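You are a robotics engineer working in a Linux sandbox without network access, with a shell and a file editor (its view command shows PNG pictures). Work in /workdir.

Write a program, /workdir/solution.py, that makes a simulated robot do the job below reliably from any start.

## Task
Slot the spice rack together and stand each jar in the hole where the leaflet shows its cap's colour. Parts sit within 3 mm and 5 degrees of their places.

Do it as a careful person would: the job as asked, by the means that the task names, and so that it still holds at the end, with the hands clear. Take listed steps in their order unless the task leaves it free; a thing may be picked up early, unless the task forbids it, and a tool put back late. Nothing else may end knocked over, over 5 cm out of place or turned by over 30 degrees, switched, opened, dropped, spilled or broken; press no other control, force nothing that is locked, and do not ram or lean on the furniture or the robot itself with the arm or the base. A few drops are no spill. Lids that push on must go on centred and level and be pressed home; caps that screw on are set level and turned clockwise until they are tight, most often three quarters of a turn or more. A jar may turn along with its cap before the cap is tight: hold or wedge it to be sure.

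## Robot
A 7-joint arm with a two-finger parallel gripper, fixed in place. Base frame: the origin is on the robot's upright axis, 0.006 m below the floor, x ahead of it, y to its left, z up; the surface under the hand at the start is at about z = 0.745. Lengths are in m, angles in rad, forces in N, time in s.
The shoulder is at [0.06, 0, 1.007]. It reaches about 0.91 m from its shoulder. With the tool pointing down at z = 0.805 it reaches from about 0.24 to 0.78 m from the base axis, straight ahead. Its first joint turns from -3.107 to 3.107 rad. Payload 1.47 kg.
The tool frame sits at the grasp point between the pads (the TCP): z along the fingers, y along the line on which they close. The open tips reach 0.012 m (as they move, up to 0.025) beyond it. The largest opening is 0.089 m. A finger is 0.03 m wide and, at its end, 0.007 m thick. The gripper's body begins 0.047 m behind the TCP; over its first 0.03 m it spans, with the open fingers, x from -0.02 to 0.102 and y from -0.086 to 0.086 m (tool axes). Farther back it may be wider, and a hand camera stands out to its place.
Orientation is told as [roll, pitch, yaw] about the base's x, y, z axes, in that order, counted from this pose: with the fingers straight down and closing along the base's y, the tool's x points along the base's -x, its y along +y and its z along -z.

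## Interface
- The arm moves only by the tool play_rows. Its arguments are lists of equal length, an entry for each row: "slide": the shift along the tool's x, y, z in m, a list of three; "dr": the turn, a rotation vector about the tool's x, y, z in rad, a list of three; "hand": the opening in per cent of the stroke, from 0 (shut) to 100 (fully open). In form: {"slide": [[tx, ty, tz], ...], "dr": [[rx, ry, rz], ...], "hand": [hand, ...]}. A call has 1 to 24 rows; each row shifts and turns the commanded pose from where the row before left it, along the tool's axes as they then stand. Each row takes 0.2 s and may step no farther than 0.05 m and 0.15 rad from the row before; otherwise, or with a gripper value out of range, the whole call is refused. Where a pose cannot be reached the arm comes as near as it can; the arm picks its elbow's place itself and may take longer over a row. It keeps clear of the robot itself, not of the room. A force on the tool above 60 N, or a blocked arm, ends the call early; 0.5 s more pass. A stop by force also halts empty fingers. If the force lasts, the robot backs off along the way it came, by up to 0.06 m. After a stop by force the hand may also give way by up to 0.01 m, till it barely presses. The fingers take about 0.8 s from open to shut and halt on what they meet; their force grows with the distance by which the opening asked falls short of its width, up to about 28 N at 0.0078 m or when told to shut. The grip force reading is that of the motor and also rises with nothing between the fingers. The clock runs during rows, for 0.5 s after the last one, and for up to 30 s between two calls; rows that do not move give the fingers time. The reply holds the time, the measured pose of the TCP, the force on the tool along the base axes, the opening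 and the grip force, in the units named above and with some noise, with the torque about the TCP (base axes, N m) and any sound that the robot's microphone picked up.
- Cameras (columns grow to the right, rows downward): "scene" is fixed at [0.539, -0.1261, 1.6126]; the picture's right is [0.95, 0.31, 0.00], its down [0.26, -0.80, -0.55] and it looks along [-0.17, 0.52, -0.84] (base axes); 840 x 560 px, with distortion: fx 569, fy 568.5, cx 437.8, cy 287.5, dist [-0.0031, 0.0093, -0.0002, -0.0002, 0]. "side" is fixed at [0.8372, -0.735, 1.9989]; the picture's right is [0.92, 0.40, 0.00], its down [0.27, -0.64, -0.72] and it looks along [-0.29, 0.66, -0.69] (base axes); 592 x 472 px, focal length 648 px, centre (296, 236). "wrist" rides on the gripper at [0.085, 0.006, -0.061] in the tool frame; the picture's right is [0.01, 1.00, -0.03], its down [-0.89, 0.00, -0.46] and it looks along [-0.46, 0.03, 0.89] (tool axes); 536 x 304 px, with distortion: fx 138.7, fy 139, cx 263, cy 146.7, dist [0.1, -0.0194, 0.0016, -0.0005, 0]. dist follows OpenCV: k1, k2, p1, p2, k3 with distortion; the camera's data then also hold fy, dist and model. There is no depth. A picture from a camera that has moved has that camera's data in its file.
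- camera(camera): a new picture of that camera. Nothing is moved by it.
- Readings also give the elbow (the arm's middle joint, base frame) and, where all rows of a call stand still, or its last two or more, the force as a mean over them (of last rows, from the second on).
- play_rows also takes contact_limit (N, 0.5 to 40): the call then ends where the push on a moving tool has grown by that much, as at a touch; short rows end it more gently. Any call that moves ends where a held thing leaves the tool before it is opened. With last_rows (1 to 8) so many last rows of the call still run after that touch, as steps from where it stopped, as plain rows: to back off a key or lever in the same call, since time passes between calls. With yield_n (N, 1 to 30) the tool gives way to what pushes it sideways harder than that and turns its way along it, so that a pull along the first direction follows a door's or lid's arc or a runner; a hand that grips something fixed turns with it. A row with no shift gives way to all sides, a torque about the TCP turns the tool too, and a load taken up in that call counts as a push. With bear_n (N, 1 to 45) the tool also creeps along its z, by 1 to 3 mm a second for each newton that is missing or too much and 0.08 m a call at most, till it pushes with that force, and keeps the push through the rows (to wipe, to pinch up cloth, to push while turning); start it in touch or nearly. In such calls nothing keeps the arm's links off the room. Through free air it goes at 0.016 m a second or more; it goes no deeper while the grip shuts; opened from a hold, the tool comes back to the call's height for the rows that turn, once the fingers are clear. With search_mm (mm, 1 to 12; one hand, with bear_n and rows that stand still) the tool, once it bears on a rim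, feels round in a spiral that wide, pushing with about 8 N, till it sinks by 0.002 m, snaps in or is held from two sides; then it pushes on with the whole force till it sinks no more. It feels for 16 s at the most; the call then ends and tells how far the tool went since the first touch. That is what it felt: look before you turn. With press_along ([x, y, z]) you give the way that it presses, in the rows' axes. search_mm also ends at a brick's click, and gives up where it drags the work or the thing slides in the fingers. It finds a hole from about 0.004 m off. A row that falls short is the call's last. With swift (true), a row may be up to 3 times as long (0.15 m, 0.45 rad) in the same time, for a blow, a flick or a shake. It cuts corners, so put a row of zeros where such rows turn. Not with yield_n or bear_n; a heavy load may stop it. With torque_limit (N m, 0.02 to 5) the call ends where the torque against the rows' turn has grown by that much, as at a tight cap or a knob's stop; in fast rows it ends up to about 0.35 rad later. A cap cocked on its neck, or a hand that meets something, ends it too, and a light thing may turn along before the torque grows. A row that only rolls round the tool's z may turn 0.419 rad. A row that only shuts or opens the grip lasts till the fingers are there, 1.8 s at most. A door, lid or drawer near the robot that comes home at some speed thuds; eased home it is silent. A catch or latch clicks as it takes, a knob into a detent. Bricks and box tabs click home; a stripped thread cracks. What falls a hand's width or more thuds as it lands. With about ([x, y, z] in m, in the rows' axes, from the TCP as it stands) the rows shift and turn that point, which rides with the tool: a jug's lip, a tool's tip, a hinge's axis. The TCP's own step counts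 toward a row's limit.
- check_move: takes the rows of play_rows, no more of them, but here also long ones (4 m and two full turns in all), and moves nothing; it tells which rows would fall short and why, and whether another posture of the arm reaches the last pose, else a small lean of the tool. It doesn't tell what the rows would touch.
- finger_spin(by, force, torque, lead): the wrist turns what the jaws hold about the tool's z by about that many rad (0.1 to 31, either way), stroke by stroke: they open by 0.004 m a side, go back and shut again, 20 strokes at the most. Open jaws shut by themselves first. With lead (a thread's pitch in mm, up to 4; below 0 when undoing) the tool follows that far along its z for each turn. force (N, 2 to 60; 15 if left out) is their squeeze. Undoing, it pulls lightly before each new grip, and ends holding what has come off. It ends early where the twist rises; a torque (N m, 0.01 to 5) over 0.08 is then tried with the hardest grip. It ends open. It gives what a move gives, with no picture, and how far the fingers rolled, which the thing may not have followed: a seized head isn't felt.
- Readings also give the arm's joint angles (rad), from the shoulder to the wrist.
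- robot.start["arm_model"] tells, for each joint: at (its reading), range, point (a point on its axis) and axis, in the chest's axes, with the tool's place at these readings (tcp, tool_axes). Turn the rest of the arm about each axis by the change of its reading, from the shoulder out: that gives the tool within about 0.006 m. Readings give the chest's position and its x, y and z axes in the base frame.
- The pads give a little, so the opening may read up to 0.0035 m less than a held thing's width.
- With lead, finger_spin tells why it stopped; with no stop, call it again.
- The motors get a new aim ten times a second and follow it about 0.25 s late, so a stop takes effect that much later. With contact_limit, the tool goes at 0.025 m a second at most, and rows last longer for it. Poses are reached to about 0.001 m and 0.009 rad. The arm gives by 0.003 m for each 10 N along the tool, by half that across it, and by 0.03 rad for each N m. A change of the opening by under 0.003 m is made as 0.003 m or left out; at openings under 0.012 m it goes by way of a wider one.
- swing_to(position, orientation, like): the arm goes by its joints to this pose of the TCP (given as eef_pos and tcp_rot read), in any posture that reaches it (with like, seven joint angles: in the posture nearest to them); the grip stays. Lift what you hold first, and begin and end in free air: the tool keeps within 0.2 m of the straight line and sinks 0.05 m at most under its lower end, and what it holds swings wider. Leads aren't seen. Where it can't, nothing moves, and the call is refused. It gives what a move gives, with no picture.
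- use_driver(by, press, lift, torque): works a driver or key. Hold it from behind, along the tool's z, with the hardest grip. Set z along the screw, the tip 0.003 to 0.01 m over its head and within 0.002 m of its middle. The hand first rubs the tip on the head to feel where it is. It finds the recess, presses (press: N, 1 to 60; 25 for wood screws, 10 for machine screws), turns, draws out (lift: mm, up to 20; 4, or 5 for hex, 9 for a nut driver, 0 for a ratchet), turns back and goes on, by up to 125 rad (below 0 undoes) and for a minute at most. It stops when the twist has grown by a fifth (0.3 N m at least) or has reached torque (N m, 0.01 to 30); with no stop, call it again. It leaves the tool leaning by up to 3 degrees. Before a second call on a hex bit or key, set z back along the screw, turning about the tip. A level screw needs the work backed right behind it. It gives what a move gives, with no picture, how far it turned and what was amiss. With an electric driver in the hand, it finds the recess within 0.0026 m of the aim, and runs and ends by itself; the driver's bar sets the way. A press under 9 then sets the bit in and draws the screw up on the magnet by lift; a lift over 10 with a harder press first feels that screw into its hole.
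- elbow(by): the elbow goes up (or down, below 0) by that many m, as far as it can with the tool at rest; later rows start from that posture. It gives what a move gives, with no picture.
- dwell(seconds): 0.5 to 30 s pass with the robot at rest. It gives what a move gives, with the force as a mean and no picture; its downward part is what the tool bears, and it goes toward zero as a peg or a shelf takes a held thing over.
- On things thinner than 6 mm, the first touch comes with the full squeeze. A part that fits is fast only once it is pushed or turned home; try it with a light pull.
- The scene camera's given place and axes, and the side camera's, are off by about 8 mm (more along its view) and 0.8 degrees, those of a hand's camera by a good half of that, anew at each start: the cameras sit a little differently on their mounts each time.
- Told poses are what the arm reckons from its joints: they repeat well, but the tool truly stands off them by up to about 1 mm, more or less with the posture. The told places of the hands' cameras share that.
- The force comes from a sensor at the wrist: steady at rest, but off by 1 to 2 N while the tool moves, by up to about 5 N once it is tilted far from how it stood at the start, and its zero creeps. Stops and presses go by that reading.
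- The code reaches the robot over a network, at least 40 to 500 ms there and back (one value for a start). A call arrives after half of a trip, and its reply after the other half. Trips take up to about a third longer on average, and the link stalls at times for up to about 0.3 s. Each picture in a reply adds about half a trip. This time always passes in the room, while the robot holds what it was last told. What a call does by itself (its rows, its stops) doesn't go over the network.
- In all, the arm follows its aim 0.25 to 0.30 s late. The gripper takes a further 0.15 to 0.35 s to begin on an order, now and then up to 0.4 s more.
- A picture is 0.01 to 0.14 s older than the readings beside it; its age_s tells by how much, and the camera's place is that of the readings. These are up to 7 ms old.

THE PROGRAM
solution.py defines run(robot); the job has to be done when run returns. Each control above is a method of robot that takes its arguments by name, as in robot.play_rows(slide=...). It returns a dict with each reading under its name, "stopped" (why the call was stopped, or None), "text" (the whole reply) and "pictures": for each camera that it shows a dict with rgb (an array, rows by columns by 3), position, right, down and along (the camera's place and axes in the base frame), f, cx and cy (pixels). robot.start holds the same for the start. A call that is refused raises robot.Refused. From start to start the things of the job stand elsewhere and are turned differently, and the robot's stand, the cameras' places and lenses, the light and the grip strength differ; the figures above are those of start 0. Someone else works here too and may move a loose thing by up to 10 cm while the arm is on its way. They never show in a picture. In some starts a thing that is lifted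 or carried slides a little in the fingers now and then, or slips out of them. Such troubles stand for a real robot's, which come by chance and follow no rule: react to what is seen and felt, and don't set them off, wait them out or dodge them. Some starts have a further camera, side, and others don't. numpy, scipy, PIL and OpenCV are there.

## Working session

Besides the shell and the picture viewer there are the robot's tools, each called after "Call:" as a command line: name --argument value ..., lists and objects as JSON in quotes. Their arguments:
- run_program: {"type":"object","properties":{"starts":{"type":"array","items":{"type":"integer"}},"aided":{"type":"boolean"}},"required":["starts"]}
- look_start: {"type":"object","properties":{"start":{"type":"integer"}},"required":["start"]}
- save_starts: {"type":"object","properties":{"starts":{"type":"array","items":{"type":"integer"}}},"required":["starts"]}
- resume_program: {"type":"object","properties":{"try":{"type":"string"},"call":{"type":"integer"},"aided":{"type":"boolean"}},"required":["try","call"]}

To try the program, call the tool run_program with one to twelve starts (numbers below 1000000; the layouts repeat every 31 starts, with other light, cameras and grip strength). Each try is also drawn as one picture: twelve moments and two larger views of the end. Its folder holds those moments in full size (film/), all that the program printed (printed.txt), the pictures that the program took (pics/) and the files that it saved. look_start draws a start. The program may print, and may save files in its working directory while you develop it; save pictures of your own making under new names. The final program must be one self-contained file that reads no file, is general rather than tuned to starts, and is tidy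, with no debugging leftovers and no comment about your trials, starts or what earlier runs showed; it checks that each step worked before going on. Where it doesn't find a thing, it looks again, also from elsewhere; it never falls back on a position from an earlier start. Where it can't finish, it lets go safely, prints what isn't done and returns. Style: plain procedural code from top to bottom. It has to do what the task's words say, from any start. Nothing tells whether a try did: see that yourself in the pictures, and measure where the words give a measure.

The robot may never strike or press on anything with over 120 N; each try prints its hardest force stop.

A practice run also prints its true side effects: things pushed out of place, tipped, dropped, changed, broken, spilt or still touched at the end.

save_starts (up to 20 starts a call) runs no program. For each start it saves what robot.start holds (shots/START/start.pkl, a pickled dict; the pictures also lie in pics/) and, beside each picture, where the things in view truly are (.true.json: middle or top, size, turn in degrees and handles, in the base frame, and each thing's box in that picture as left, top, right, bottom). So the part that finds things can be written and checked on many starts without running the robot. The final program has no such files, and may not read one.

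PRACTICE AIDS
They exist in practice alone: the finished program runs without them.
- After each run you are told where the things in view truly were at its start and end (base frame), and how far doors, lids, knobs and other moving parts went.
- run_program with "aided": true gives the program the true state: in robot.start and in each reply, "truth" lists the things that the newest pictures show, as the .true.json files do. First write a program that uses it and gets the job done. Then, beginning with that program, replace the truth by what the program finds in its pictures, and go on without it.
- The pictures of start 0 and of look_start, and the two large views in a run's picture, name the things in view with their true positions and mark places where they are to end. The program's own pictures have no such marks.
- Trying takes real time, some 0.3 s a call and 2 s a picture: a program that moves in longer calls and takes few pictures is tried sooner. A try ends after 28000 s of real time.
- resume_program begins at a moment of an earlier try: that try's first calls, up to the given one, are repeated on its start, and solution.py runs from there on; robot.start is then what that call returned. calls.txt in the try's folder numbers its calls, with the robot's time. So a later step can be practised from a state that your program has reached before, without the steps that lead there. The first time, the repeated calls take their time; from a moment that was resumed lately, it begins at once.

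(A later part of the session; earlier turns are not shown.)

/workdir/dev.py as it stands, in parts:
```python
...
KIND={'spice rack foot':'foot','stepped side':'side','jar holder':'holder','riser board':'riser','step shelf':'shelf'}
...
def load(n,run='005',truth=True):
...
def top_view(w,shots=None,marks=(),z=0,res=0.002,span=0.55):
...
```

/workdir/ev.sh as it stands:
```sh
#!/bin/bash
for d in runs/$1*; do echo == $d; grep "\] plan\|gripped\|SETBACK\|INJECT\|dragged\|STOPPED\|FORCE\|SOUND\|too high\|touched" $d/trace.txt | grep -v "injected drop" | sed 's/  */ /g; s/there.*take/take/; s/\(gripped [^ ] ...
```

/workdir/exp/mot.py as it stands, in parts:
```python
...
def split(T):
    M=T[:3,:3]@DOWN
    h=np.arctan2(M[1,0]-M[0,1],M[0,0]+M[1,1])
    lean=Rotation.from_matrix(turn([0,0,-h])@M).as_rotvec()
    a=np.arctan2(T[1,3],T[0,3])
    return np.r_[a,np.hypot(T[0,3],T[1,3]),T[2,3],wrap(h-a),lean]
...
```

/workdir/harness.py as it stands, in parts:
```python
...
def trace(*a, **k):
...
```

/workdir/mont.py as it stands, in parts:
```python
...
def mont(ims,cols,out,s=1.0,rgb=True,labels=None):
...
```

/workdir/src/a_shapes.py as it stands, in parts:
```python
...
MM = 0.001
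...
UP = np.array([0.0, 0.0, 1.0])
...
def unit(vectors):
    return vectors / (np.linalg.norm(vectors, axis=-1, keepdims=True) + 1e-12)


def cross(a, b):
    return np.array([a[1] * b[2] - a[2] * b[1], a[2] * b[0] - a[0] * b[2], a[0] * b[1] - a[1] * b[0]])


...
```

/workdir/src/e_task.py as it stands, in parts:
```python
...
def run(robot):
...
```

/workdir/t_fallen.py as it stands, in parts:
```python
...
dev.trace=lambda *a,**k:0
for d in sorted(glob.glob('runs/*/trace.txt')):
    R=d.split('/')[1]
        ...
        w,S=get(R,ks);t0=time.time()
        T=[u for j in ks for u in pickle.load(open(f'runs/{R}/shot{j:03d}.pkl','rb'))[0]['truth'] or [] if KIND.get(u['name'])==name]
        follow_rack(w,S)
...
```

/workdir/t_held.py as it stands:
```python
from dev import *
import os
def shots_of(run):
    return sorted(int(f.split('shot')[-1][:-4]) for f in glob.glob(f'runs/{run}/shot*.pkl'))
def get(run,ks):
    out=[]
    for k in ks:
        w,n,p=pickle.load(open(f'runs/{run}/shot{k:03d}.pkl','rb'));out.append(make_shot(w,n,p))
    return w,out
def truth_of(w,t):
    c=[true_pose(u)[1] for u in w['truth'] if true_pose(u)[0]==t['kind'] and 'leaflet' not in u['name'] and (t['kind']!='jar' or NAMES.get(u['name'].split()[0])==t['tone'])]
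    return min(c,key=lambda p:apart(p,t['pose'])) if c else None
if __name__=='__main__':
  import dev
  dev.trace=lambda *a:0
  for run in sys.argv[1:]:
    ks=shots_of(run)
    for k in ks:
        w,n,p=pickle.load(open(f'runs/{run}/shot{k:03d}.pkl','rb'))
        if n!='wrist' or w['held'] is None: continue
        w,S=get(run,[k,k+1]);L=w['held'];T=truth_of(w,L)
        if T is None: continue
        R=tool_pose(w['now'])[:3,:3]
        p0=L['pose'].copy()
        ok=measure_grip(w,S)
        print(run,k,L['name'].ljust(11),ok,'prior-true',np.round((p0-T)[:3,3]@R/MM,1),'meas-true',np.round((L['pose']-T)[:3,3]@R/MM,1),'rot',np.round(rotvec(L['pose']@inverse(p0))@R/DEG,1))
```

Call:
run_program --starts '[175,176,177,178,179,180,181,182]' --aided true

```text
start 175: the program ran to its end; ended at 1288 s after 342 calls; force stops 1, the hardest at 60 N; side effects: rack board b hangs over the edge; picture: runs/051_start175/film.png
truly, at the start (base frame, m): spice rack foot middle [0.433, 0.479, 0.751], turned -50.0 degrees; stepped side middle [0.207, 0.537, 0.804], turned 129.0 degrees; jar holder middle [0.268, 0.356, 0.761], turned 133.0 degrees; stepped side middle [0.325, 0.632, 0.804], turned 129.0 degrees; jar holder middle [0.231, 0.636, 0.761], turned 38.0 degrees; riser board middle [0.316, 0.407, 0.781], turned 142.0 degrees; step shelf middle [0.173, 0.7, 0.761], turned 31.0 degrees; basil jar middle [0.437, 0.213, 0.793], turned -94.0 degrees; chilli jar middle [0.557, 0.242, 0.793], turned -99.0 degrees; cumin jar middle [0.503, 0.188, 0.793], turned -63.0 degrees; sumac jar middle [0.709, 0.33, 0.785], turned 122.0 degrees; ginger jar middle [0.628, 0.325, 0.793], turned -55.0 degrees; paprika jar middle [0.762, 0.396, 0.785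], turned -43.0 degrees; garlic jar middle [0.522, 0.29, 0.793], turned 5.0 degrees; salt jar middle [0.449, 0.152, 0.793], turned 100.0 degrees; turmeric jar middle [0.609, 0.257, 0.793], turned 87.0 degrees
truly, at the end (base frame, m): spice rack foot middle [0.431, 0.476, 0.751], turned -50.0 degrees; stepped side middle [0.509, 0.382, 0.802], turned -50.0 degrees; jar holder middle [0.245, 0.319, 0.758], turned 139.0 degrees; stepped side middle [0.353, 0.571, 0.802], turned -51.0 degrees; jar holder middle [0.23, 0.637, 0.761], turned 38.0 degrees; riser board middle [0.307, 0.396, 0.745], turned 134.0 degrees; step shelf middle [0.173, 0.7, 0.761], turned 31.0 degrees; basil jar middle [0.437, 0.213, 0.793], turned -94.0 degrees; chilli jar middle [0.557, 0.242, 0.793], turned -99.0 degrees; cumin jar middle [0.503, 0.188, 0.793], turned -63.0 degrees; sumac jar middle [0.709, 0.33, 0.785], turned 122.0 degrees; ginger jar middle [0.628, 0.325, 0.793], turned -55.0 degrees; paprika jar middle [0.762, 0.396, 0.785], turned -43.0 degrees; garlic jar middle [0.522, 0.29, 0.793], turned 5.0 degrees; salt jar middle [0.449, 0.152, 0.793], turned 100.0 degrees; turmeric jar middle [0.609, 0.257, 0.793], turned 87.0 degrees
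Setback: injected drop.
Setback: injected drop.
Setback: injected drop.
Setback: the fingers did not close on the riser.
Setback: the fingers did not close on the riser.
Setback: the fingers did not close on the riser.
Setback: the fingers did not close on the riser.
Setback: the fingers did not close on the riser.
Setback: the riser has slipped out of the fingers.
Setback: the fingers did not close on the riser.
Setback: the fingers did not close on the riser.
CRASH SystemError('last step')

start 176: the program ran to its end; ended at 1658 s after 470 calls; force stops 0; side effects: none; picture: runs/051_start176/film.png
truly, at the start (base frame, m): spice rack foot middle [0.502, 0.388, 0.74], turned -55.0 degrees; stepped side middle [0.245, 0.443, 0.789], turned 118.0 degrees; jar holder middle [0.25, 0.593, 0.75], turned 30.0 degrees; stepped side middle [0.351, 0.516, 0.789], turned 116.0 degrees; jar holder middle [0.339, 0.236, 0.75], turned -56.0 degrees; riser board middle [0.38, 0.281, 0.768], turned 133.0 degrees; step shelf middle [0.28, 0.526, 0.75], turned 26.0 degrees; turmeric jar middle [0.618, 0.243, 0.779], turned 123.0 degrees; chilli jar middle [0.83, 0.375, 0.771], turned -106.0 degrees; cumin jar middle [0.59, 0.12, 0.779], turned -113.0 degrees; salt jar middle [0.556, 0.18, 0.779], turned 159.0 degrees; ginger jar middle [0.636, 0.162, 0.779], turned 20.0 degrees; paprika jar middle [0.69, 0.363, 0.771], turned -19.0 degrees; basil jar middle [0.49, 0.039, 0.779], turned -9.0 degrees; sumac jar middle [0.527, 0.097, 0.779], turned 161.0 degrees; garlic jar middle [0.568, 0.075, 0.779], turned -176.0 degrees
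truly, at the end (base frame, m): spice rack foot middle [0.503, 0.386, 0.74], turned -55.0 degrees; stepped side middle [0.566, 0.293, 0.787], turned -56.0 degrees; jar holder middle [0.25, 0.593, 0.75], turned 30.0 degrees; stepped side middle [0.439, 0.48, 0.787], turned -55.0 degrees; jar holder middle [0.324, 0.228, 0.75], turned -58.0 degrees; riser board middle [0.415, 0.329, 0.735], turned 126.0 degrees; step shelf middle [0.28, 0.527, 0.75], turned 26.0 degrees; turmeric jar middle [0.618, 0.243, 0.779], turned 123.0 degrees; chilli jar middle [0.83, 0.375, 0.771], turned -106.0 degrees; cumin jar middle [0.59, 0.12, 0.779], turned -113.0 degrees; salt jar middle [0.556, 0.18, 0.779], turned 159.0 degrees; ginger jar middle [0.636, 0.162, 0.779], turned 20.0 degrees; paprika jar middle [0.69, 0.363, 0.771], turned -19.0 degrees; basil jar middle [0.49, 0.039, 0.779], turned -9.0 degrees; sumac jar middle [0.527, 0.097, 0.779], turned 161.0 degrees; garlic jar middle [0.568, 0.075, 0.779], turned -176.0 degrees
Setback: injected drop.
Setback: injected drop.
Setback: injected drop.
Setback: the fingers did not close on the riser.
Setback: the fingers did not close on the riser.
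Setback: the fingers did not close on the riser.
Setback: the fingers did not close on the riser.
Setback: the fingers did not close on the riser.
Setback: the fingers did not close on the riser.
Setback: the fingers did not close on the riser.
Setback: the fingers did not close on the riser.
Setback: the fingers did not close on the riser.
Setback: the fingers did not close on the riser.
Setback: there is no way to take hold of the riser.
Setback: there is no way to take hold of the riser.
Setback: there is no way to take hold of the riser.
CRASH SystemError('last step')

start 177: the program ran to its end; ended at 620 s after 212 calls; force stops 0; side effects: none; picture: runs/051_start177/film.png
truly, at the start (base frame, m): spice rack foot middle [0.339, 0.47, 0.754], turned -42.0 degrees; stepped side middle [0.082, 0.492, 0.806], turned 131.0 degrees; jar holder middle [0.046, 0.648, 0.764], turned 36.0 degrees; stepped side middle [0.194, 0.589, 0.806], turned 131.0 degrees; jar holder middle [0.496, 0.254, 0.764], turned 35.0 degrees; riser board middle [0.441, 0.299, 0.784], turned -132.0 degrees; step shelf middle [0.098, 0.587, 0.764], turned 41.0 degrees; basil jar middle [0.279, 0.369, 0.795], turned -161.0 degrees; chilli jar middle [0.389, 0.104, 0.788], turned -145.0 degrees; cumin jar middle [0.442, 0.536, 0.788], turned -144.0 degrees; sumac jar middle [0.532, 0.501, 0.788], turned -102.0 degrees; ginger jar middle [0.3, 0.253, 0.795], turned 175.0 degrees; paprika jar middle [0.166, 0.358, 0.795], turned 47.0 degrees; garlic jar middle [0.209, 0.306, 0.795], turned 115.0 degrees; salt jar middle [0.253, 0.272, 0.795], turned 146.0 degrees; turmeric jar middle [0.344, 0.306, 0.795], turned 34.0 degrees
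truly, at the end (base frame, m): spice rack foot middle [0.339, 0.471, 0.754], turned -42.0 degrees; stepped side middle [0.428, 0.39, 0.804], turned -42.0 degrees; jar holder middle [0.046, 0.648, 0.764], turned 36.0 degrees; stepped side middle [0.249, 0.551, 0.804], turned -42.0 degrees; jar holder middle [0.496, 0.254, 0.764], turned 35.0 degrees; riser board middle [0.349, 0.483, 0.782], turned -42.0 degrees; step shelf middle [0.098, 0.587, 0.764], turned 41.0 degrees; basil jar middle [0.279, 0.369, 0.795], turned -161.0 degrees; chilli jar middle [0.389, 0.104, 0.788], turned -145.0 degrees; cumin jar middle [0.442, 0.536, 0.788], turned -144.0 degrees; sumac jar middle [0.532, 0.501, 0.788], turned -102.0 degrees; ginger jar middle [0.3, 0.253, 0.795], turned 175.0 degrees; paprika jar middle [0.166, 0.358, 0.795], turned 47.0 degrees; garlic jar middle [0.209, 0.306, 0.795], turned 115.0 degrees; salt jar middle [0.253, 0.272, 0.795], turned 146.0 degrees; turmeric jar middle [0.343, 0.306, 0.795], turned 34.0 degrees
Setback: injected drop.
Setback: the side is not where it was.
Setback: injected drop.
Setback: the arm did not get where it was sent (out of reach).
CRASH SystemError('last step')

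start 178: the program ran to its end; ended at 956 s after 293 calls; force stops 0; side effects: rack board a hangs over the edge; picture: runs/051_start178/film.png
truly, at the start (base frame, m): spice rack foot middle [0.527, 0.122, 0.751], turned -87.0 degrees; stepped side middle [0.334, 0.324, 0.806], turned 90.0 degrees; jar holder middle [0.415, 0.476, 0.762], turned 3.0 degrees; stepped side middle [0.492, 0.325, 0.806], turned 90.0 degrees; jar holder middle [0.414, 0.389, 0.762], turned -179.0 degrees; riser board middle [0.496, -0.062, 0.782], turned 179.0 degrees; step shelf middle [0.492, -0.134, 0.762], turned -180.0 degrees; basil jar middle [0.333, 0.127, 0.794], turned 127.0 degrees; chilli jar middle [0.371, -0.211, 0.786], turned -115.0 degrees; cumin jar middle [0.388, 0.117, 0.794], turned 124.0 degrees; garlic jar middle [0.396, 0.009, 0.794], turned -91.0 degrees; ginger jar middle [0.335, 0.046, 0.794], turned 94.0 degrees; paprika jar middle [0.694, 0.149, 0.786], turned -7.0 degrees; turmeric jar middle [0.381, 0.219, 0.794], turned 7.0 degrees; salt jar middle [0.335, 0.185, 0.794], turned -6.0 degrees; sumac jar middle [0.298, -0.09, 0.786], turned 10.0 degrees
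truly, at the end (base frame, m): spice rack foot middle [0.528, 0.118, 0.751], turned -86.0 degrees; stepped side middle [0.519, 0.247, 0.804], turned -86.0 degrees; jar holder middle [0.411, 0.542, 0.762], turned 5.0 degrees; stepped side middle [0.537, -0.01, 0.804], turned -86.0 degrees; jar holder middle [0.415, 0.455, 0.762], turned -176.0 degrees; riser board middle [0.545, 0.12, 0.78], turned -86.0 degrees; step shelf middle [0.492, -0.134, 0.762], turned -180.0 degrees; basil jar middle [0.335, 0.126, 0.794], turned 126.0 degrees; chilli jar middle [0.371, -0.211, 0.786], turned -115.0 degrees; cumin jar middle [0.389, 0.115, 0.794], turned 124.0 degrees; garlic jar middle [0.396, 0.007, 0.794], turned -92.0 degrees; ginger jar middle [0.336, 0.045, 0.794], turned 94.0 degrees; paprika jar middle [0.694, 0.149, 0.786], turned -7.0 degrees; turmeric jar middle [0.384, 0.218, 0.794], turned 6.0 degrees; salt jar middle [0.337, 0.184, 0.794], turned -7.0 degrees; sumac jar middle [0.298, -0.09, 0.786], turned 10.0 degrees
Setback: injected drop.
Setback: the fingers met something on their way to the side.
Setback: the fingers met something on their way to the side.
Setback: the fingers met something on their way to the side.
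Setback: the arm did not get where it was sent (out of reach).
Setback: injected drop.
CRASH SystemError('last step')

start 179: the program ran to its end; ended at 1251 s after 376 calls; force stops 0; side effects: none; picture: runs/051_start179/film.png
truly, at the start (base frame, m): spice rack foot middle [0.441, 0.364, 0.75], turned -34.0 degrees; stepped side middle [0.187, 0.401, 0.802], turned 130.0 degrees; jar holder middle [0.265, 0.226, 0.76], turned 123.0 degrees; stepped side middle [0.301, 0.497, 0.802], turned 130.0 degrees; jar holder middle [0.206, 0.493, 0.76], turned 39.0 degrees; riser board middle [0.312, 0.274, 0.779], turned 133.0 degrees; step shelf middle [0.15, 0.557, 0.76], turned 36.0 degrees; basil jar middle [0.388, 0.059, 0.791], turned -166.0 degrees; chilli jar middle [0.497, 0.052, 0.791], turned 38.0 degrees; cumin jar middle [0.584, 0.395, 0.783], turned 162.0 degrees; sumac jar middle [0.484, 0.142, 0.791], turned -22.0 degrees; ginger jar middle [0.573, 0.135, 0.791], turned -71.0 degrees; paprika jar middle [0.705, 0.214, 0.783], turned 5.0 degrees; garlic jar middle [0.543, 0.073, 0.791], turned -61.0 degrees; salt jar middle [0.605, 0.211, 0.791], turned -70.0 degrees; turmeric jar middle [0.455, -0.002, 0.791], turned 75.0 degrees
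truly, at the end (base frame, m): spice rack foot middle [0.447, 0.373, 0.75], turned -40.0 degrees; stepped side middle [0.355, 0.451, 0.8], turned -40.0 degrees; jar holder middle [0.246, 0.206, 0.76], turned 123.0 degrees; stepped side middle [0.54, 0.296, 0.8], turned -40.0 degrees; jar holder middle [0.206, 0.493, 0.76], turned 39.0 degrees; riser board middle [0.457, 0.386, 0.777], turned -40.0 degrees; step shelf middle [0.15, 0.557, 0.76], turned 36.0 degrees; basil jar middle [0.388, 0.059, 0.791], turned -166.0 degrees; chilli jar middle [0.497, 0.052, 0.791], turned 38.0 degrees; cumin jar middle [0.584, 0.395, 0.783], turned 162.0 degrees; sumac jar middle [0.484, 0.142, 0.791], turned -22.0 degrees; ginger jar middle [0.573, 0.135, 0.791], turned -71.0 degrees; paprika jar middle [0.705, 0.214, 0.783], turned 5.0 degrees; garlic jar middle [0.543, 0.073, 0.791], turned -61.0 degrees; salt jar middle [0.605, 0.211, 0.791], turned -70.0 degrees; turmeric jar middle [0.455, -0.002, 0.791], turned 75.0 degrees
Setback: injected drop.
Setback: the fingers did not close on the riser.
Setback: the fingers did not close on the riser.
Setback: the fingers did not close on the riser.
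Setback: the fingers did not close on the riser.
Setback: the fingers did not close on the riser.
Setback: the fingers did not close on the riser.
Setback: the fingers did not close on the riser.
Setback: the fingers did not close on the riser.
CRASH SystemError('last step')

start 180: the program ran to its end; ended at 1431 s after 338 calls; force stops 0; side effects: rack side on the floor; picture: runs/051_start180/film.png
truly, at the start (base frame, m): spice rack foot middle [0.517, 0.255, 0.75], turned -86.0 degrees; stepped side middle [0.327, 0.439, 0.805], turned 92.0 degrees; jar holder middle [0.301, 0.252, 0.761], turned 82.0 degrees; stepped side middle [0.486, 0.433, 0.805], turned 93.0 degrees; jar holder middle [0.406, 0.51, 0.761], turned 11.0 degrees; riser board middle [0.37, 0.254, 0.781], turned 89.0 degrees; step shelf middle [0.4, 0.594, 0.761], turned 10.0 degrees; salt jar middle [0.47, -0.019, 0.793], turned 83.0 degrees; chilli jar middle [0.287, -0.034, 0.785], turned 40.0 degrees; cumin jar middle [0.674, -0.023, 0.785], turned 158.0 degrees; pepper jar middle [0.573, -0.047, 0.793], turned -118.0 degrees; ginger jar middle [0.565, 0.017, 0.793], turned -16.0 degrees; paprika jar middle [0.672, 0.06, 0.785], turned -43.0 degrees; sumac jar middle [0.382, 0.06, 0.793], turned 97.0 degrees; basil jar middle [0.285, 0.067, 0.785], turned 94.0 degrees; garlic jar middle [0.433, 0.039, 0.793], turned 162.0 degrees
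truly, at the end (base frame, m): spice rack foot middle [0.517, 0.255, 0.75], turned -86.0 degrees; stepped side middle [-0.297, 0.331, 0.004], turned -81.0 degrees; jar holder middle [0.302, 0.247, 0.761], turned 82.0 degrees; stepped side middle [0.508, 0.381, 0.803], turned -86.0 degrees; jar holder middle [0.406, 0.509, 0.761], turned 11.0 degrees; riser board middle [0.37, 0.254, 0.781], turned 89.0 degrees; step shelf middle [0.4, 0.594, 0.761], turned 10.0 degrees; salt jar middle [0.47, -0.019, 0.793], turned 83.0 degrees; chilli jar middle [0.287, -0.034, 0.785], turned 40.0 degrees; cumin jar middle [0.674, -0.023, 0.785], turned 158.0 degrees; pepper jar middle [0.573, -0.047, 0.793], turned -118.0 degrees; ginger jar middle [0.565, 0.017, 0.793], turned -16.0 degrees; paprika jar middle [0.672, 0.06, 0.785], turned -43.0 degrees; sumac jar middle [0.382, 0.06, 0.793], turned 97.0 degrees; basil jar middle [0.285, 0.067, 0.785], turned 94.0 degrees; garlic jar middle [0.433, 0.039, 0.793], turned 162.0 degrees
Setback: injected drop.
Setback: the side is not to be seen.
Setback: the side is not to be seen.
Setback: the side is not to be seen.
Setback: the side is not to be seen.
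Setback: the side is not to be seen.
Setback: the side is not to be seen.
Setback: the side is not to be seen.
Setback: the side is not to be seen.
Not done: side, riser, shelf, holder, holder, blue jar, orange jar, brown jar, black jar, teal jar, red jar, purple jar, green jar, pink jar, yellow jar.

start 181: the program ran to its end; ended at 398 s after 153 calls; force stops 0; side effects: none; picture: runs/051_start181/film.png
truly, at the start (base frame, m): spice rack foot middle [0.37, 0.388, 0.741], turned -42.0 degrees; stepped side middle [0.163, 0.451, 0.791], turned 133.0 degrees; jar holder middle [0.12, 0.605, 0.75], turned -134.0 degrees; stepped side middle [0.268, 0.55, 0.791], turned 133.0 degrees; jar holder middle [0.239, 0.262, 0.75], turned 133.0 degrees; riser board middle [0.291, 0.307, 0.769], turned 135.0 degrees; step shelf middle [0.174, 0.545, 0.75], turned -138.0 degrees; salt jar middle [0.599, 0.226, 0.78], turned -110.0 degrees; chilli jar middle [0.451, 0.017, 0.773], turned 126.0 degrees; cumin jar middle [0.684, 0.36, 0.773], turned 178.0 degrees; pepper jar middle [0.527, 0.15, 0.78], turned 145.0 degrees; ginger jar middle [0.486, 0.211, 0.78], turned 43.0 degrees; paprika jar middle [0.542, 0.456, 0.773], turned 25.0 degrees; sumac jar middle [0.552, 0.303, 0.78], turned 2.0 degrees; basil jar middle [0.367, 0.053, 0.773], turned 12.0 degrees; garlic jar middle [0.475, 0.138, 0.78], turned -152.0 degrees
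truly, at the end (base frame, m): spice rack foot middle [0.37, 0.388, 0.741], turned -42.0 degrees; stepped side middle [0.457, 0.309, 0.789], turned -43.0 degrees; jar holder middle [0.12, 0.605, 0.75], turned -134.0 degrees; stepped side middle [0.284, 0.467, 0.789], turned -42.0 degrees; jar holder middle [0.238, 0.261, 0.75], turned 132.0 degrees; riser board middle [0.38, 0.4, 0.767], turned 138.0 degrees; step shelf middle [0.174, 0.545, 0.75], turned -138.0 degrees; salt jar middle [0.599, 0.226, 0.78], turned -110.0 degrees; chilli jar middle [0.451, 0.017, 0.773], turned 126.0 degrees; cumin jar middle [0.684, 0.36, 0.773], turned 178.0 degrees; pepper jar middle [0.527, 0.15, 0.78], turned 145.0 degrees; ginger jar middle [0.486, 0.211, 0.78], turned 43.0 degrees; paprika jar middle [0.542, 0.456, 0.773], turned 25.0 degrees; sumac jar middle [0.552, 0.303, 0.78], turned 2.0 degrees; basil jar middle [0.367, 0.053, 0.773], turned 12.0 degrees; garlic jar middle [0.475, 0.138, 0.78], turned -152.0 degrees
Setback: injected drop.
CRASH SystemError('last step')

start 182: the program ran to its end; ended at 715 s after 257 calls; force stops 0; side effects: rack board b hangs over the edge; picture: runs/051_start182/film.png
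truly, at the start (base frame, m): spice rack foot middle [0.488, 0.502, 0.749], turned -50.0 degrees; stepped side middle [0.282, 0.545, 0.798], turned 134.0 degrees; jar holder middle [0.237, 0.692, 0.759], turned -143.0 degrees; stepped side middle [0.383, 0.643, 0.798], turned 134.0 degrees; jar holder middle [0.37, 0.363, 0.759], turned 128.0 degrees; riser board middle [0.399, 0.406, 0.777], turned 123.0 degrees; step shelf middle [0.289, 0.631, 0.759], turned 42.0 degrees; basil jar middle [0.523, 0.204, 0.788], turned -56.0 degrees; chilli jar middle [0.691, 0.37, 0.788], turned 8.0 degrees; cumin jar middle [0.711, 0.508, 0.781], turned 131.0 degrees; sumac jar middle [0.704, 0.211, 0.781], turned 117.0 degrees; ginger jar middle [0.652, 0.278, 0.788], turned -125.0 degrees; paprika jar middle [0.589, 0.144, 0.788], turned 148.0 degrees; garlic jar middle [0.536, 0.237, 0.788], turned 30.0 degrees; salt jar middle [0.599, 0.282, 0.788], turned -18.0 degrees; turmeric jar middle [0.6, 0.194, 0.788], turned -60.0 degrees
truly, at the end (base frame, m): spice rack foot middle [0.487, 0.501, 0.749], turned -51.0 degrees; stepped side middle [0.559, 0.412, 0.797], turned -51.0 degrees; jar holder middle [0.237, 0.692, 0.759], turned -143.0 degrees; stepped side middle [0.416, 0.59, 0.797], turned -51.0 degrees; jar holder middle [0.317, 0.325, 0.759], turned 129.0 degrees; riser board middle [0.427, 0.358, 0.755], turned 159.0 degrees; step shelf middle [0.289, 0.632, 0.759], turned 41.0 degrees; basil jar middle [0.523, 0.204, 0.788], turned -56.0 degrees; chilli jar middle [0.691, 0.37, 0.788], turned 8.0 degrees; cumin jar middle [0.711, 0.508, 0.781], turned 131.0 degrees; sumac jar middle [0.704, 0.211, 0.781], turned 117.0 degrees; ginger jar middle [0.652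, 0.278, 0.788], turned -125.0 degrees; paprika jar middle [0.589, 0.144, 0.788], turned 148.0 degrees; garlic jar middle [0.536, 0.237, 0.788], turned 30.0 degrees; salt jar middle [0.599, 0.282, 0.788], turned -18.0 degrees; turmeric jar middle [0.6, 0.194, 0.788], turned -60.0 degrees
Setback: injected drop.
Setback: injected drop.
Setback: the fingers did not close on the riser.
Setback: the arm did not get where it was sent (out of reach).
Setback: the arm did not get where it was sent (out of reach).
Setback: the arm did not get where it was sent (out of reach).
Setback: the arm did not get where it was sent (out of reach).
Setback: the arm did not get where it was sent (out of reach).
Setback: the arm did not get where it was sent (out of reach).
Setback: the arm did not get where it was sent (out of reach).
Setback: the arm did not get where it was sent (out of reach).
Setback: the arm did not get where it was sent (out of reach).
Setback: the arm did not get where it was sent (out of reach).
Not done: riser, shelf, holder, holder, green jar, orange jar, brown jar, purple jar, teal jar, red jar, pink jar, blue jar, yellow jar, black jar.
```

```bash
cd /workdir && for s in 175 176 182; do echo == $s; awk '/STEP 3/{p=1} p' runs/051_start$s/trace.txt | grep "\] plan\|gripped\|SETBACK\|INJECT\|dragged\|STOPPED\|SOUND\|touched" | grep -v "did not close" | sed 's/  */ /g; s/there.*take/take/; s/\(gripped [^ ]* [^ ]*\).*/\1/; s/leave.*//' | cut -c1-120 | head -32; done
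```

```text
== 175
[130] plan riser direct rank 1 gap 11.5 take [ 1.01 0.48 0.81 1.47 0. -0. ] 
[137] gripped 0.006 0.006
[138] INJECT drop riser 0.087 [9.431 0.241]
[142] SETBACK injected drop
[155] plan riser None
[158] STOPPED stopped in row 18: the force on the tool passed its limit at 60 N (the readings are from after the stop); 
[158] dragged [-0.017 -0.029 0. ] [-0.1, -0.4, 1.9] stopped in row 18: the force on the tool passed its limit at 60 N (t
[169] plan riser STOP rank 12 gap 2.9 take [0.82 0.44 0.76 1.43 0.03 0. ] 
[173] touched [0.9 0.2 3.1]
[175] gripped 0.0544 0.0617
[188] plan riser STOP rank 13 gap 2.8 take [ 0.82 0.45 0.76 -1.67 -0.03 -0. ] 
[193] touched [ 0.7 -0. 3.1]
[195] gripped 0.0544 0.0617
[207] plan riser STOP rank 14 gap 2.5 take [0.93 0.46 0.76 1.4 0.03 0. ] 
[211] touched [ 0.6 -0. 3.1]
[213] gripped 0.0541 0.0617
[226] plan riser STOP rank 15 gap 2.4 take [ 0.93 0.46 0.76 -1.75 -0.03 -0. ] 
[229] dragged [ 0.029 -0.017 0. ] [2.4, -1.4, 13.4] None
[243] plan riser STOP rank 12 gap 2.8 take [0.79 0.46 0.76 1.53 0.01 0. ] 
[247] touched [-0. -0. 3.4]
[249] gripped 0.0541 0.0617
[264] plan riser STOP rank 14 gap 2.6 take [0.9 0.46 0.76 1.39 0.01 0. ] 
[268] touched [-0. -0.2 3.7]
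[270] gripped 0.0541 0.0617
[283] plan riser STOP rank 13 gap 1.8 take [1.16 0.5 0.76 1.12 0.01 0. ] 
[289] gripped 0.0621 0.0617
[291] STOPPED stopped in row 5: the held thing left the tool; the commanded pose is now the measured one
[291] SETBACK the riser has slipped out of the fingers
[305] plan riser STOP rank 12 gap 3.1 take [0.82 0.45 0.76 1.46 0.02 0. ] 
[309] touched [-0. -0. 3.4]
[311] gripped 0.0541 0.0617
[324] plan riser STOP rank 14 gap 2.7 take [0.92 0.46 0.76 1.39 0.02 0. ] 
== 176
[160] plan riser direct rank 0 gap 11.6 take [ 0.66 0.43 0.79 -1.48 -0. -0. ] 
[167] gripped 0.0058 0.0056
[168] INJECT drop riser 0.063 [ 3.211 -1.83 ]
[172] SETBACK injected drop
[183] plan riser STOP rank 12 gap 3.2 take [ 0.89 0.48 0.75 -1.73 0. 0. ] 
[188] touched [0. 0. 4.4]
[190] gripped 0.0493 0.0568
[202] plan riser STOP rank 13 gap 3.3 take [ 0.89 0.48 0.75 1.41 -0. -0. ] 
[206] touched [0. 0.1 4.6]
[208] gripped 0.0493 0.0568
[220] plan riser STOP rank 12 gap 1.8 take [ 0.88 0.49 0.75 -1.77 0. 0. ] 
[223] dragged [-0.029 -0.017 0. ] [-4.4, -1.1, 13.9] None
[234] plan riser STOP rank 12 gap 2.9 take [ 0.9 0.47 0.75 -1.74 0.01 0. ] 
[239] touched [0. 0. 4.9]
[241] gripped 0.0486 0.0568
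[253] plan riser STOP rank 13 gap 3.0 take [ 0.9 0.47 0.75 1.4 -0.01 -0. ] 
[257] touched [0. 0. 4.7]
[259] gripped 0.0486 0.0568
[271] plan riser STOP rank 14 gap 2.6 take [ 0.8 0.47 0.75 -1.65 0.01 0. ] 
[276] touched [0. 0. 4.8]
[278] gripped 0.0486 0.0568
[290] plan riser STOP rank 15 gap 2.6 take [ 0.8 0.47 0.75 1.49 -0.01 -0. ] 
[293] dragged [-0.017 0.029 0. ] [-2.9, 4.2, 13.8] None
[304] plan riser STOP rank 12 gap 2.0 take [ 0.94 0.48 0.75 -1.8 0.05 0. ] 
[309] touched [ 0.1 0.1 -0.8]
[311] gripped 0.0496 0.0568
[324] plan riser STOP rank 13 gap 2.2 take [ 0.93 0.49 0.75 1.31 -0.05 -0. ] 
[328] touched [ 0.1 0.1 -0.8]
[330] gripped 0.0461 0.0568
[342] plan riser None
[345] dragged [-0.029 -0.017 0. ] [-3.0, -1.7, 14.2] None
[356] plan riser STOP rank 12 gap 2.3 take [ 0.95 0.48 0.75 -1.79 0.05 0. ] 
== 182
[147] plan riser None
[150] dragged [-0.029 -0.017 0. ] [-1.9, -2.5, 14.6] None
[164] plan riser STOP rank 12 gap 1.8 take [ 0.72 0.53 0.76 1.49 -0.03 0. ] 
[168] touched [ 0.5 -0.3 -1.5]
[170] gripped 0.0576 0.0576
[171] INJECT drop riser 0.044 [-2.959 -1.157]
[175] SETBACK injected drop
[188] plan riser STOP rank 13 gap 1.2 take [1.02 0.55 0.76 1.4 0.04 0. ] 
[192] touched [-0. -0.1 3. ]
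[194] gripped 0.0504 0.0576
[207] plan riser STOP rank 14 gap 1.3 take [ 0.93 0.54 0.76 -1.66 -0.04 -0. ] 
[212] touched [-0. -0.1 -1.3]
[214] gripped 0.0576 0.0576
[222] plan riser STOP rank 16 gap 2.8 take [ 0.55 0.41 0.78 1.73 -0. -1.01] 
[229] gripped 0.0576 0.0576
[232] SETBACK the arm did not get where it was sent (out of reach)
[234] SETBACK free_hands the arm did not get where it was sent (out of reach)
[236] SETBACK free_hands the arm did not get where it was sent (out of reach)
[238] SETBACK free_hands the arm did not get where it was sent (out of reach)
[240] SETBACK inspect the arm did not get where it was sent (out of reach)
[242] SETBACK inspect the arm did not get where it was sent (out of reach)
[244] SETBACK inspect the arm did not get where it was sent (out of reach)
[246] SETBACK free_hands the arm did not get where it was sent (out of reach)
[248] SETBACK free_hands the arm did not get where it was sent (out of reach)
[250] SETBACK free_hands the arm did not get where it was sent (out of reach)
```

```bash
cd /workdir && cat > tops.py <<'E'
"""tops.py RUN STEP [name] : top views of each look round in a step"""
from t_held import *
import re
ims=[];L=[]
for a in sys.argv[1:]:
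    run,step,*nm=a.split(':');name=(nm or ['riser'])[0]
    lines=open(f'runs/{run}/trace.txt').read().split('STEP %s '%step)[1].split('STEP')[0].split('\n')
    last=None;n=0
    for l in lines:
        m=re.match(r'\[(\d+)\] plan',l)
        if not m: continue
        k=int(m[1]);ks=[j for j in shots_of(run) if j<=k][-5:];nx=[j for j in shots_of(run) if j>k]
        w,S=get(run,ks)
        if S[0]['name']!='scene': continue
        T=[u for u in w['truth'] if KIND.get(u['name'])==name]
        key=np.array([u['centre'] for u in T])
        if last is not None and key.shape==last.shape and np.abs(key-last).max()<0.003: continue
        last=key;n+=1
        if n==1: mid=w['spot'].copy()
        w['middle']=mid;w['things']=[];w['leaflet']['pose']=None
        if n<=5: ims.append(top_view(w,S,z=0.007,res=0.001,span=0.16));L.append('%s:%d'%(run[9:],k))
    while len(ims)%5: ims.append(ims[-1]*0);L.append('')
mont(ims,5,'v/a.png',labels=L)
E
python3 tops.py 051_start175:3 051_start176:3 051_start179:3 051_start182:3
```

```text
(no output)
```

View /workdir/v/a.png

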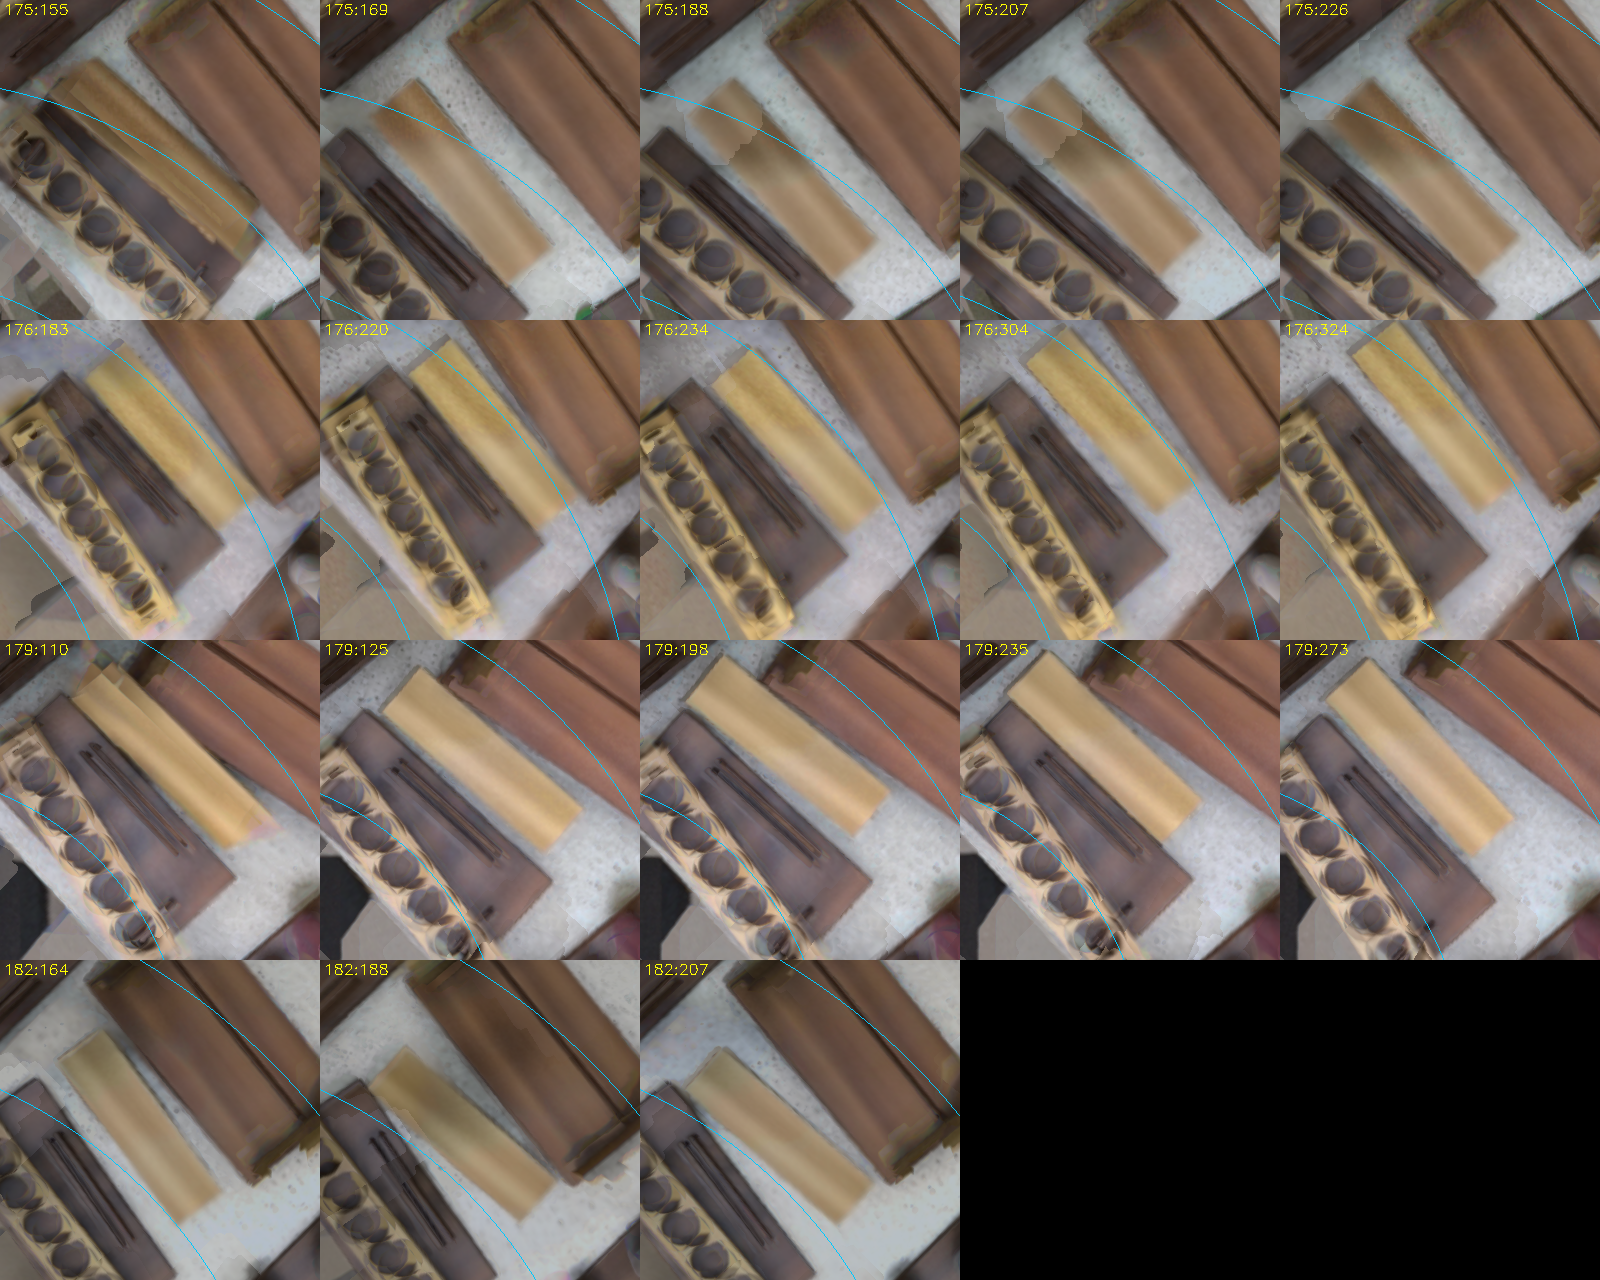

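```bash
cd /workdir && cat > t_drag.py <<'E'
from t_held import *
import re
for d in sorted(glob.glob('runs/*/trace.txt')):
    R=d.split('/')[1]
    if R<sys.argv[1]: continue
    for l in open(d):
        if '] plan' in l: name=l.split()[2]
        m=re.match(r'\[(\d+)\] dragged \[(.*?)\] (\[.*?\])',l)
        if not m: continue
        k=int(m[1]);s=np.array(m[2].split(),float);ks=shots_of(R)
        def tr(js):
            for j in js:
                T=pickle.load(open(f'runs/{R}/shot{j:03d}.pkl','rb'))[0]['truth'] or []
                c=[u for u in T if KIND.get(u['name'])==name and u['tilt']>10]
                if c: return c[0]
        a,b=tr([j for j in ks if j<k][::-1]),tr([j for j in ks if j>k])
        if not a or not b: continue
        mv=np.subtract(b['centre'],a['centre'])
        print(R,k,name,np.round(s[:2]/MM),'moved along %.0f across %.0f'%(mv@unit(s)/MM,mv@cross(UP,unit(s))/MM),'yaw %+d'%(b['yaw']-a['yaw']),'tilt',a['tilt'],b['tilt'],m[3])
E
python3 t_drag.py 048; sed -n 220,225p runs/051_start176/calls.txt | cut -c1-400; awk '/\[222\] plan/{p=1} p' runs/051_start182/trace.txt | head -12 | cut -c1-200; sed -n 229,234p runs/051_start182/calls.txt | cut -c1-300
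```

```text
048_start171 145 riser [-24. -14.] moved along -11 across 1 yaw -6 tilt 75 58 [-2.1, -1.7, 5.4]
048_start171 159 riser [  0. -28.] moved along 7 across 2 yaw -5 tilt 58 73 [-0.1, -2.7, 6.5]
048_start171 173 riser [-28.  -0.] moved along 1 across -2 yaw -1 tilt 73 90 [-3.7, -0.7, 7.4]
048_start172 119 riser [28.  0.] moved along 14 across 0 yaw -1 tilt 110 90 [2.2, 0.2, 5.3]
048_start195 112 riser [-24. -14.] moved along 14 across -4 yaw +6 tilt 90 90 [-2.1, -1.6, 6.6]
048_start226 111 riser [-24. -14.] moved along 14 across -1 yaw +2 tilt 90 90 [-0.5, -0.3, 5.9]
048_start226 181 riser [ 14. -24.] moved along 14 across 1 yaw +0 tilt 90 90 [1.4, -1.1, 7.0]
049_start171 148 riser [-34.  -0.] moved along 10 across -3 yaw -4 tilt 75 96 [-2.3, -1.3, 7.4]
050_start226 114 riser [-29. -17.] moved along 15 across -3 yaw +2 tilt 90 90 [-2.3, -0.7, 13.5]
051_start175 158 riser [-17. -29.] moved along 38 across 0 yaw -9 tilt 60 90 [-0.1, -0.4, 1.9]
051_start175 229 riser [ 29. -17.] moved along 19 across 4 yaw +0 tilt 90 90 [2.4, -1.4, 13.4]
051_start176 223 riser [-29. -17.] moved along 17 across -2 yaw +3 tilt 90 90 [-4.4, -1.1, 13.9]
051_start176 293 riser [-17.  29.] moved along 21 across -4 yaw -1 tilt 90 90 [-2.9, 4.2, 13.8]
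051_start176 345 riser [-29. -17.] moved along 16 across -1 yaw +5 tilt 90 90 [-3.0, -1.7, 14.2]
051_start176 416 riser [  0. -34.] moved along 14 across 2 yaw +2 tilt 90 90 [-0.6, -0.6, 13.2]
051_start178 116 side [-0. 34.] moved along 20 across -1 yaw -2 tilt 79 76 [-1.7, 2.1, 14.0]
051_start178 189 side [-0. 34.] moved along 23 across -4 yaw +0 tilt 76 84 [0.0, 3.2, 14.3]
051_start179 113 riser [-17. -29.] moved along 6 across -1 yaw +3 tilt 58 90 [-3.1, -3.4, 15.1]
051_start179 186 riser [-29.  17.] moved along 20 across -4 yaw +2 tilt 90 90 [-3.6, 1.7, 14.3]
051_start179 261 riser [-17. -29.] moved along 15 across 1 yaw -1 tilt 90 90 [-3.8, -2.9, 15.6]
051_start182 150 riser [-29. -17.] moved along 21 across -1 yaw -2 tilt 119 90 [-1.9, -2.5, 14.6]
220 629.0 s camera
221 664.1 s play_rows
222 666.3 s play_rows
223 670.9 s play_rows
224 673.4 s play_rows
225 678.9 s play_rows
[222] plan riser STOP rank 16 gap 2.8 there 10.2 slack 0.008 take [ 0.55  0.41  0.78  1.73 -0.   -1.01] leave [0.92 0.67 0.94 2.9  0.   0.56]
[224] elbow [2.059, -1.26, -1.726, 2.112, -0.297, 1.199, -1.691]
[227] refit riser 1.91 [342] [ 0.5  1.8 -0. ] [ 0.   0.  -0.4]
[229] gripped 0.0576 0.0576 [1.3, -1.2, 0.5] [0.04, 0.05, 0.05]
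[232] SETBACK the arm did not get where it was sent (out of reach)
[234] SETBACK free_hands the arm did not get where it was sent (out of reach)
[236] SETBACK free_hands the arm did not get where it was sent (out of reach)
[238] SETBACK free_hands the arm did not get where it was sent (out of reach)
[240] SETBACK inspect the arm did not get where it was sent (out of reach)
[242] SETBACK inspect the arm did not get where it was sent (out of reach)
[244] SETBACK inspect the arm did not get where it was sent (out of reach)
[246] SETBACK free_hands the arm did not get where it was sent (out of reach)
229 660.4 s play_rows
230 662.0 s play_rows
231 667.5 s play_rows
232 668.7 s play_rows
233 670.3 s play_rows
234 671.5 s play_rows
```

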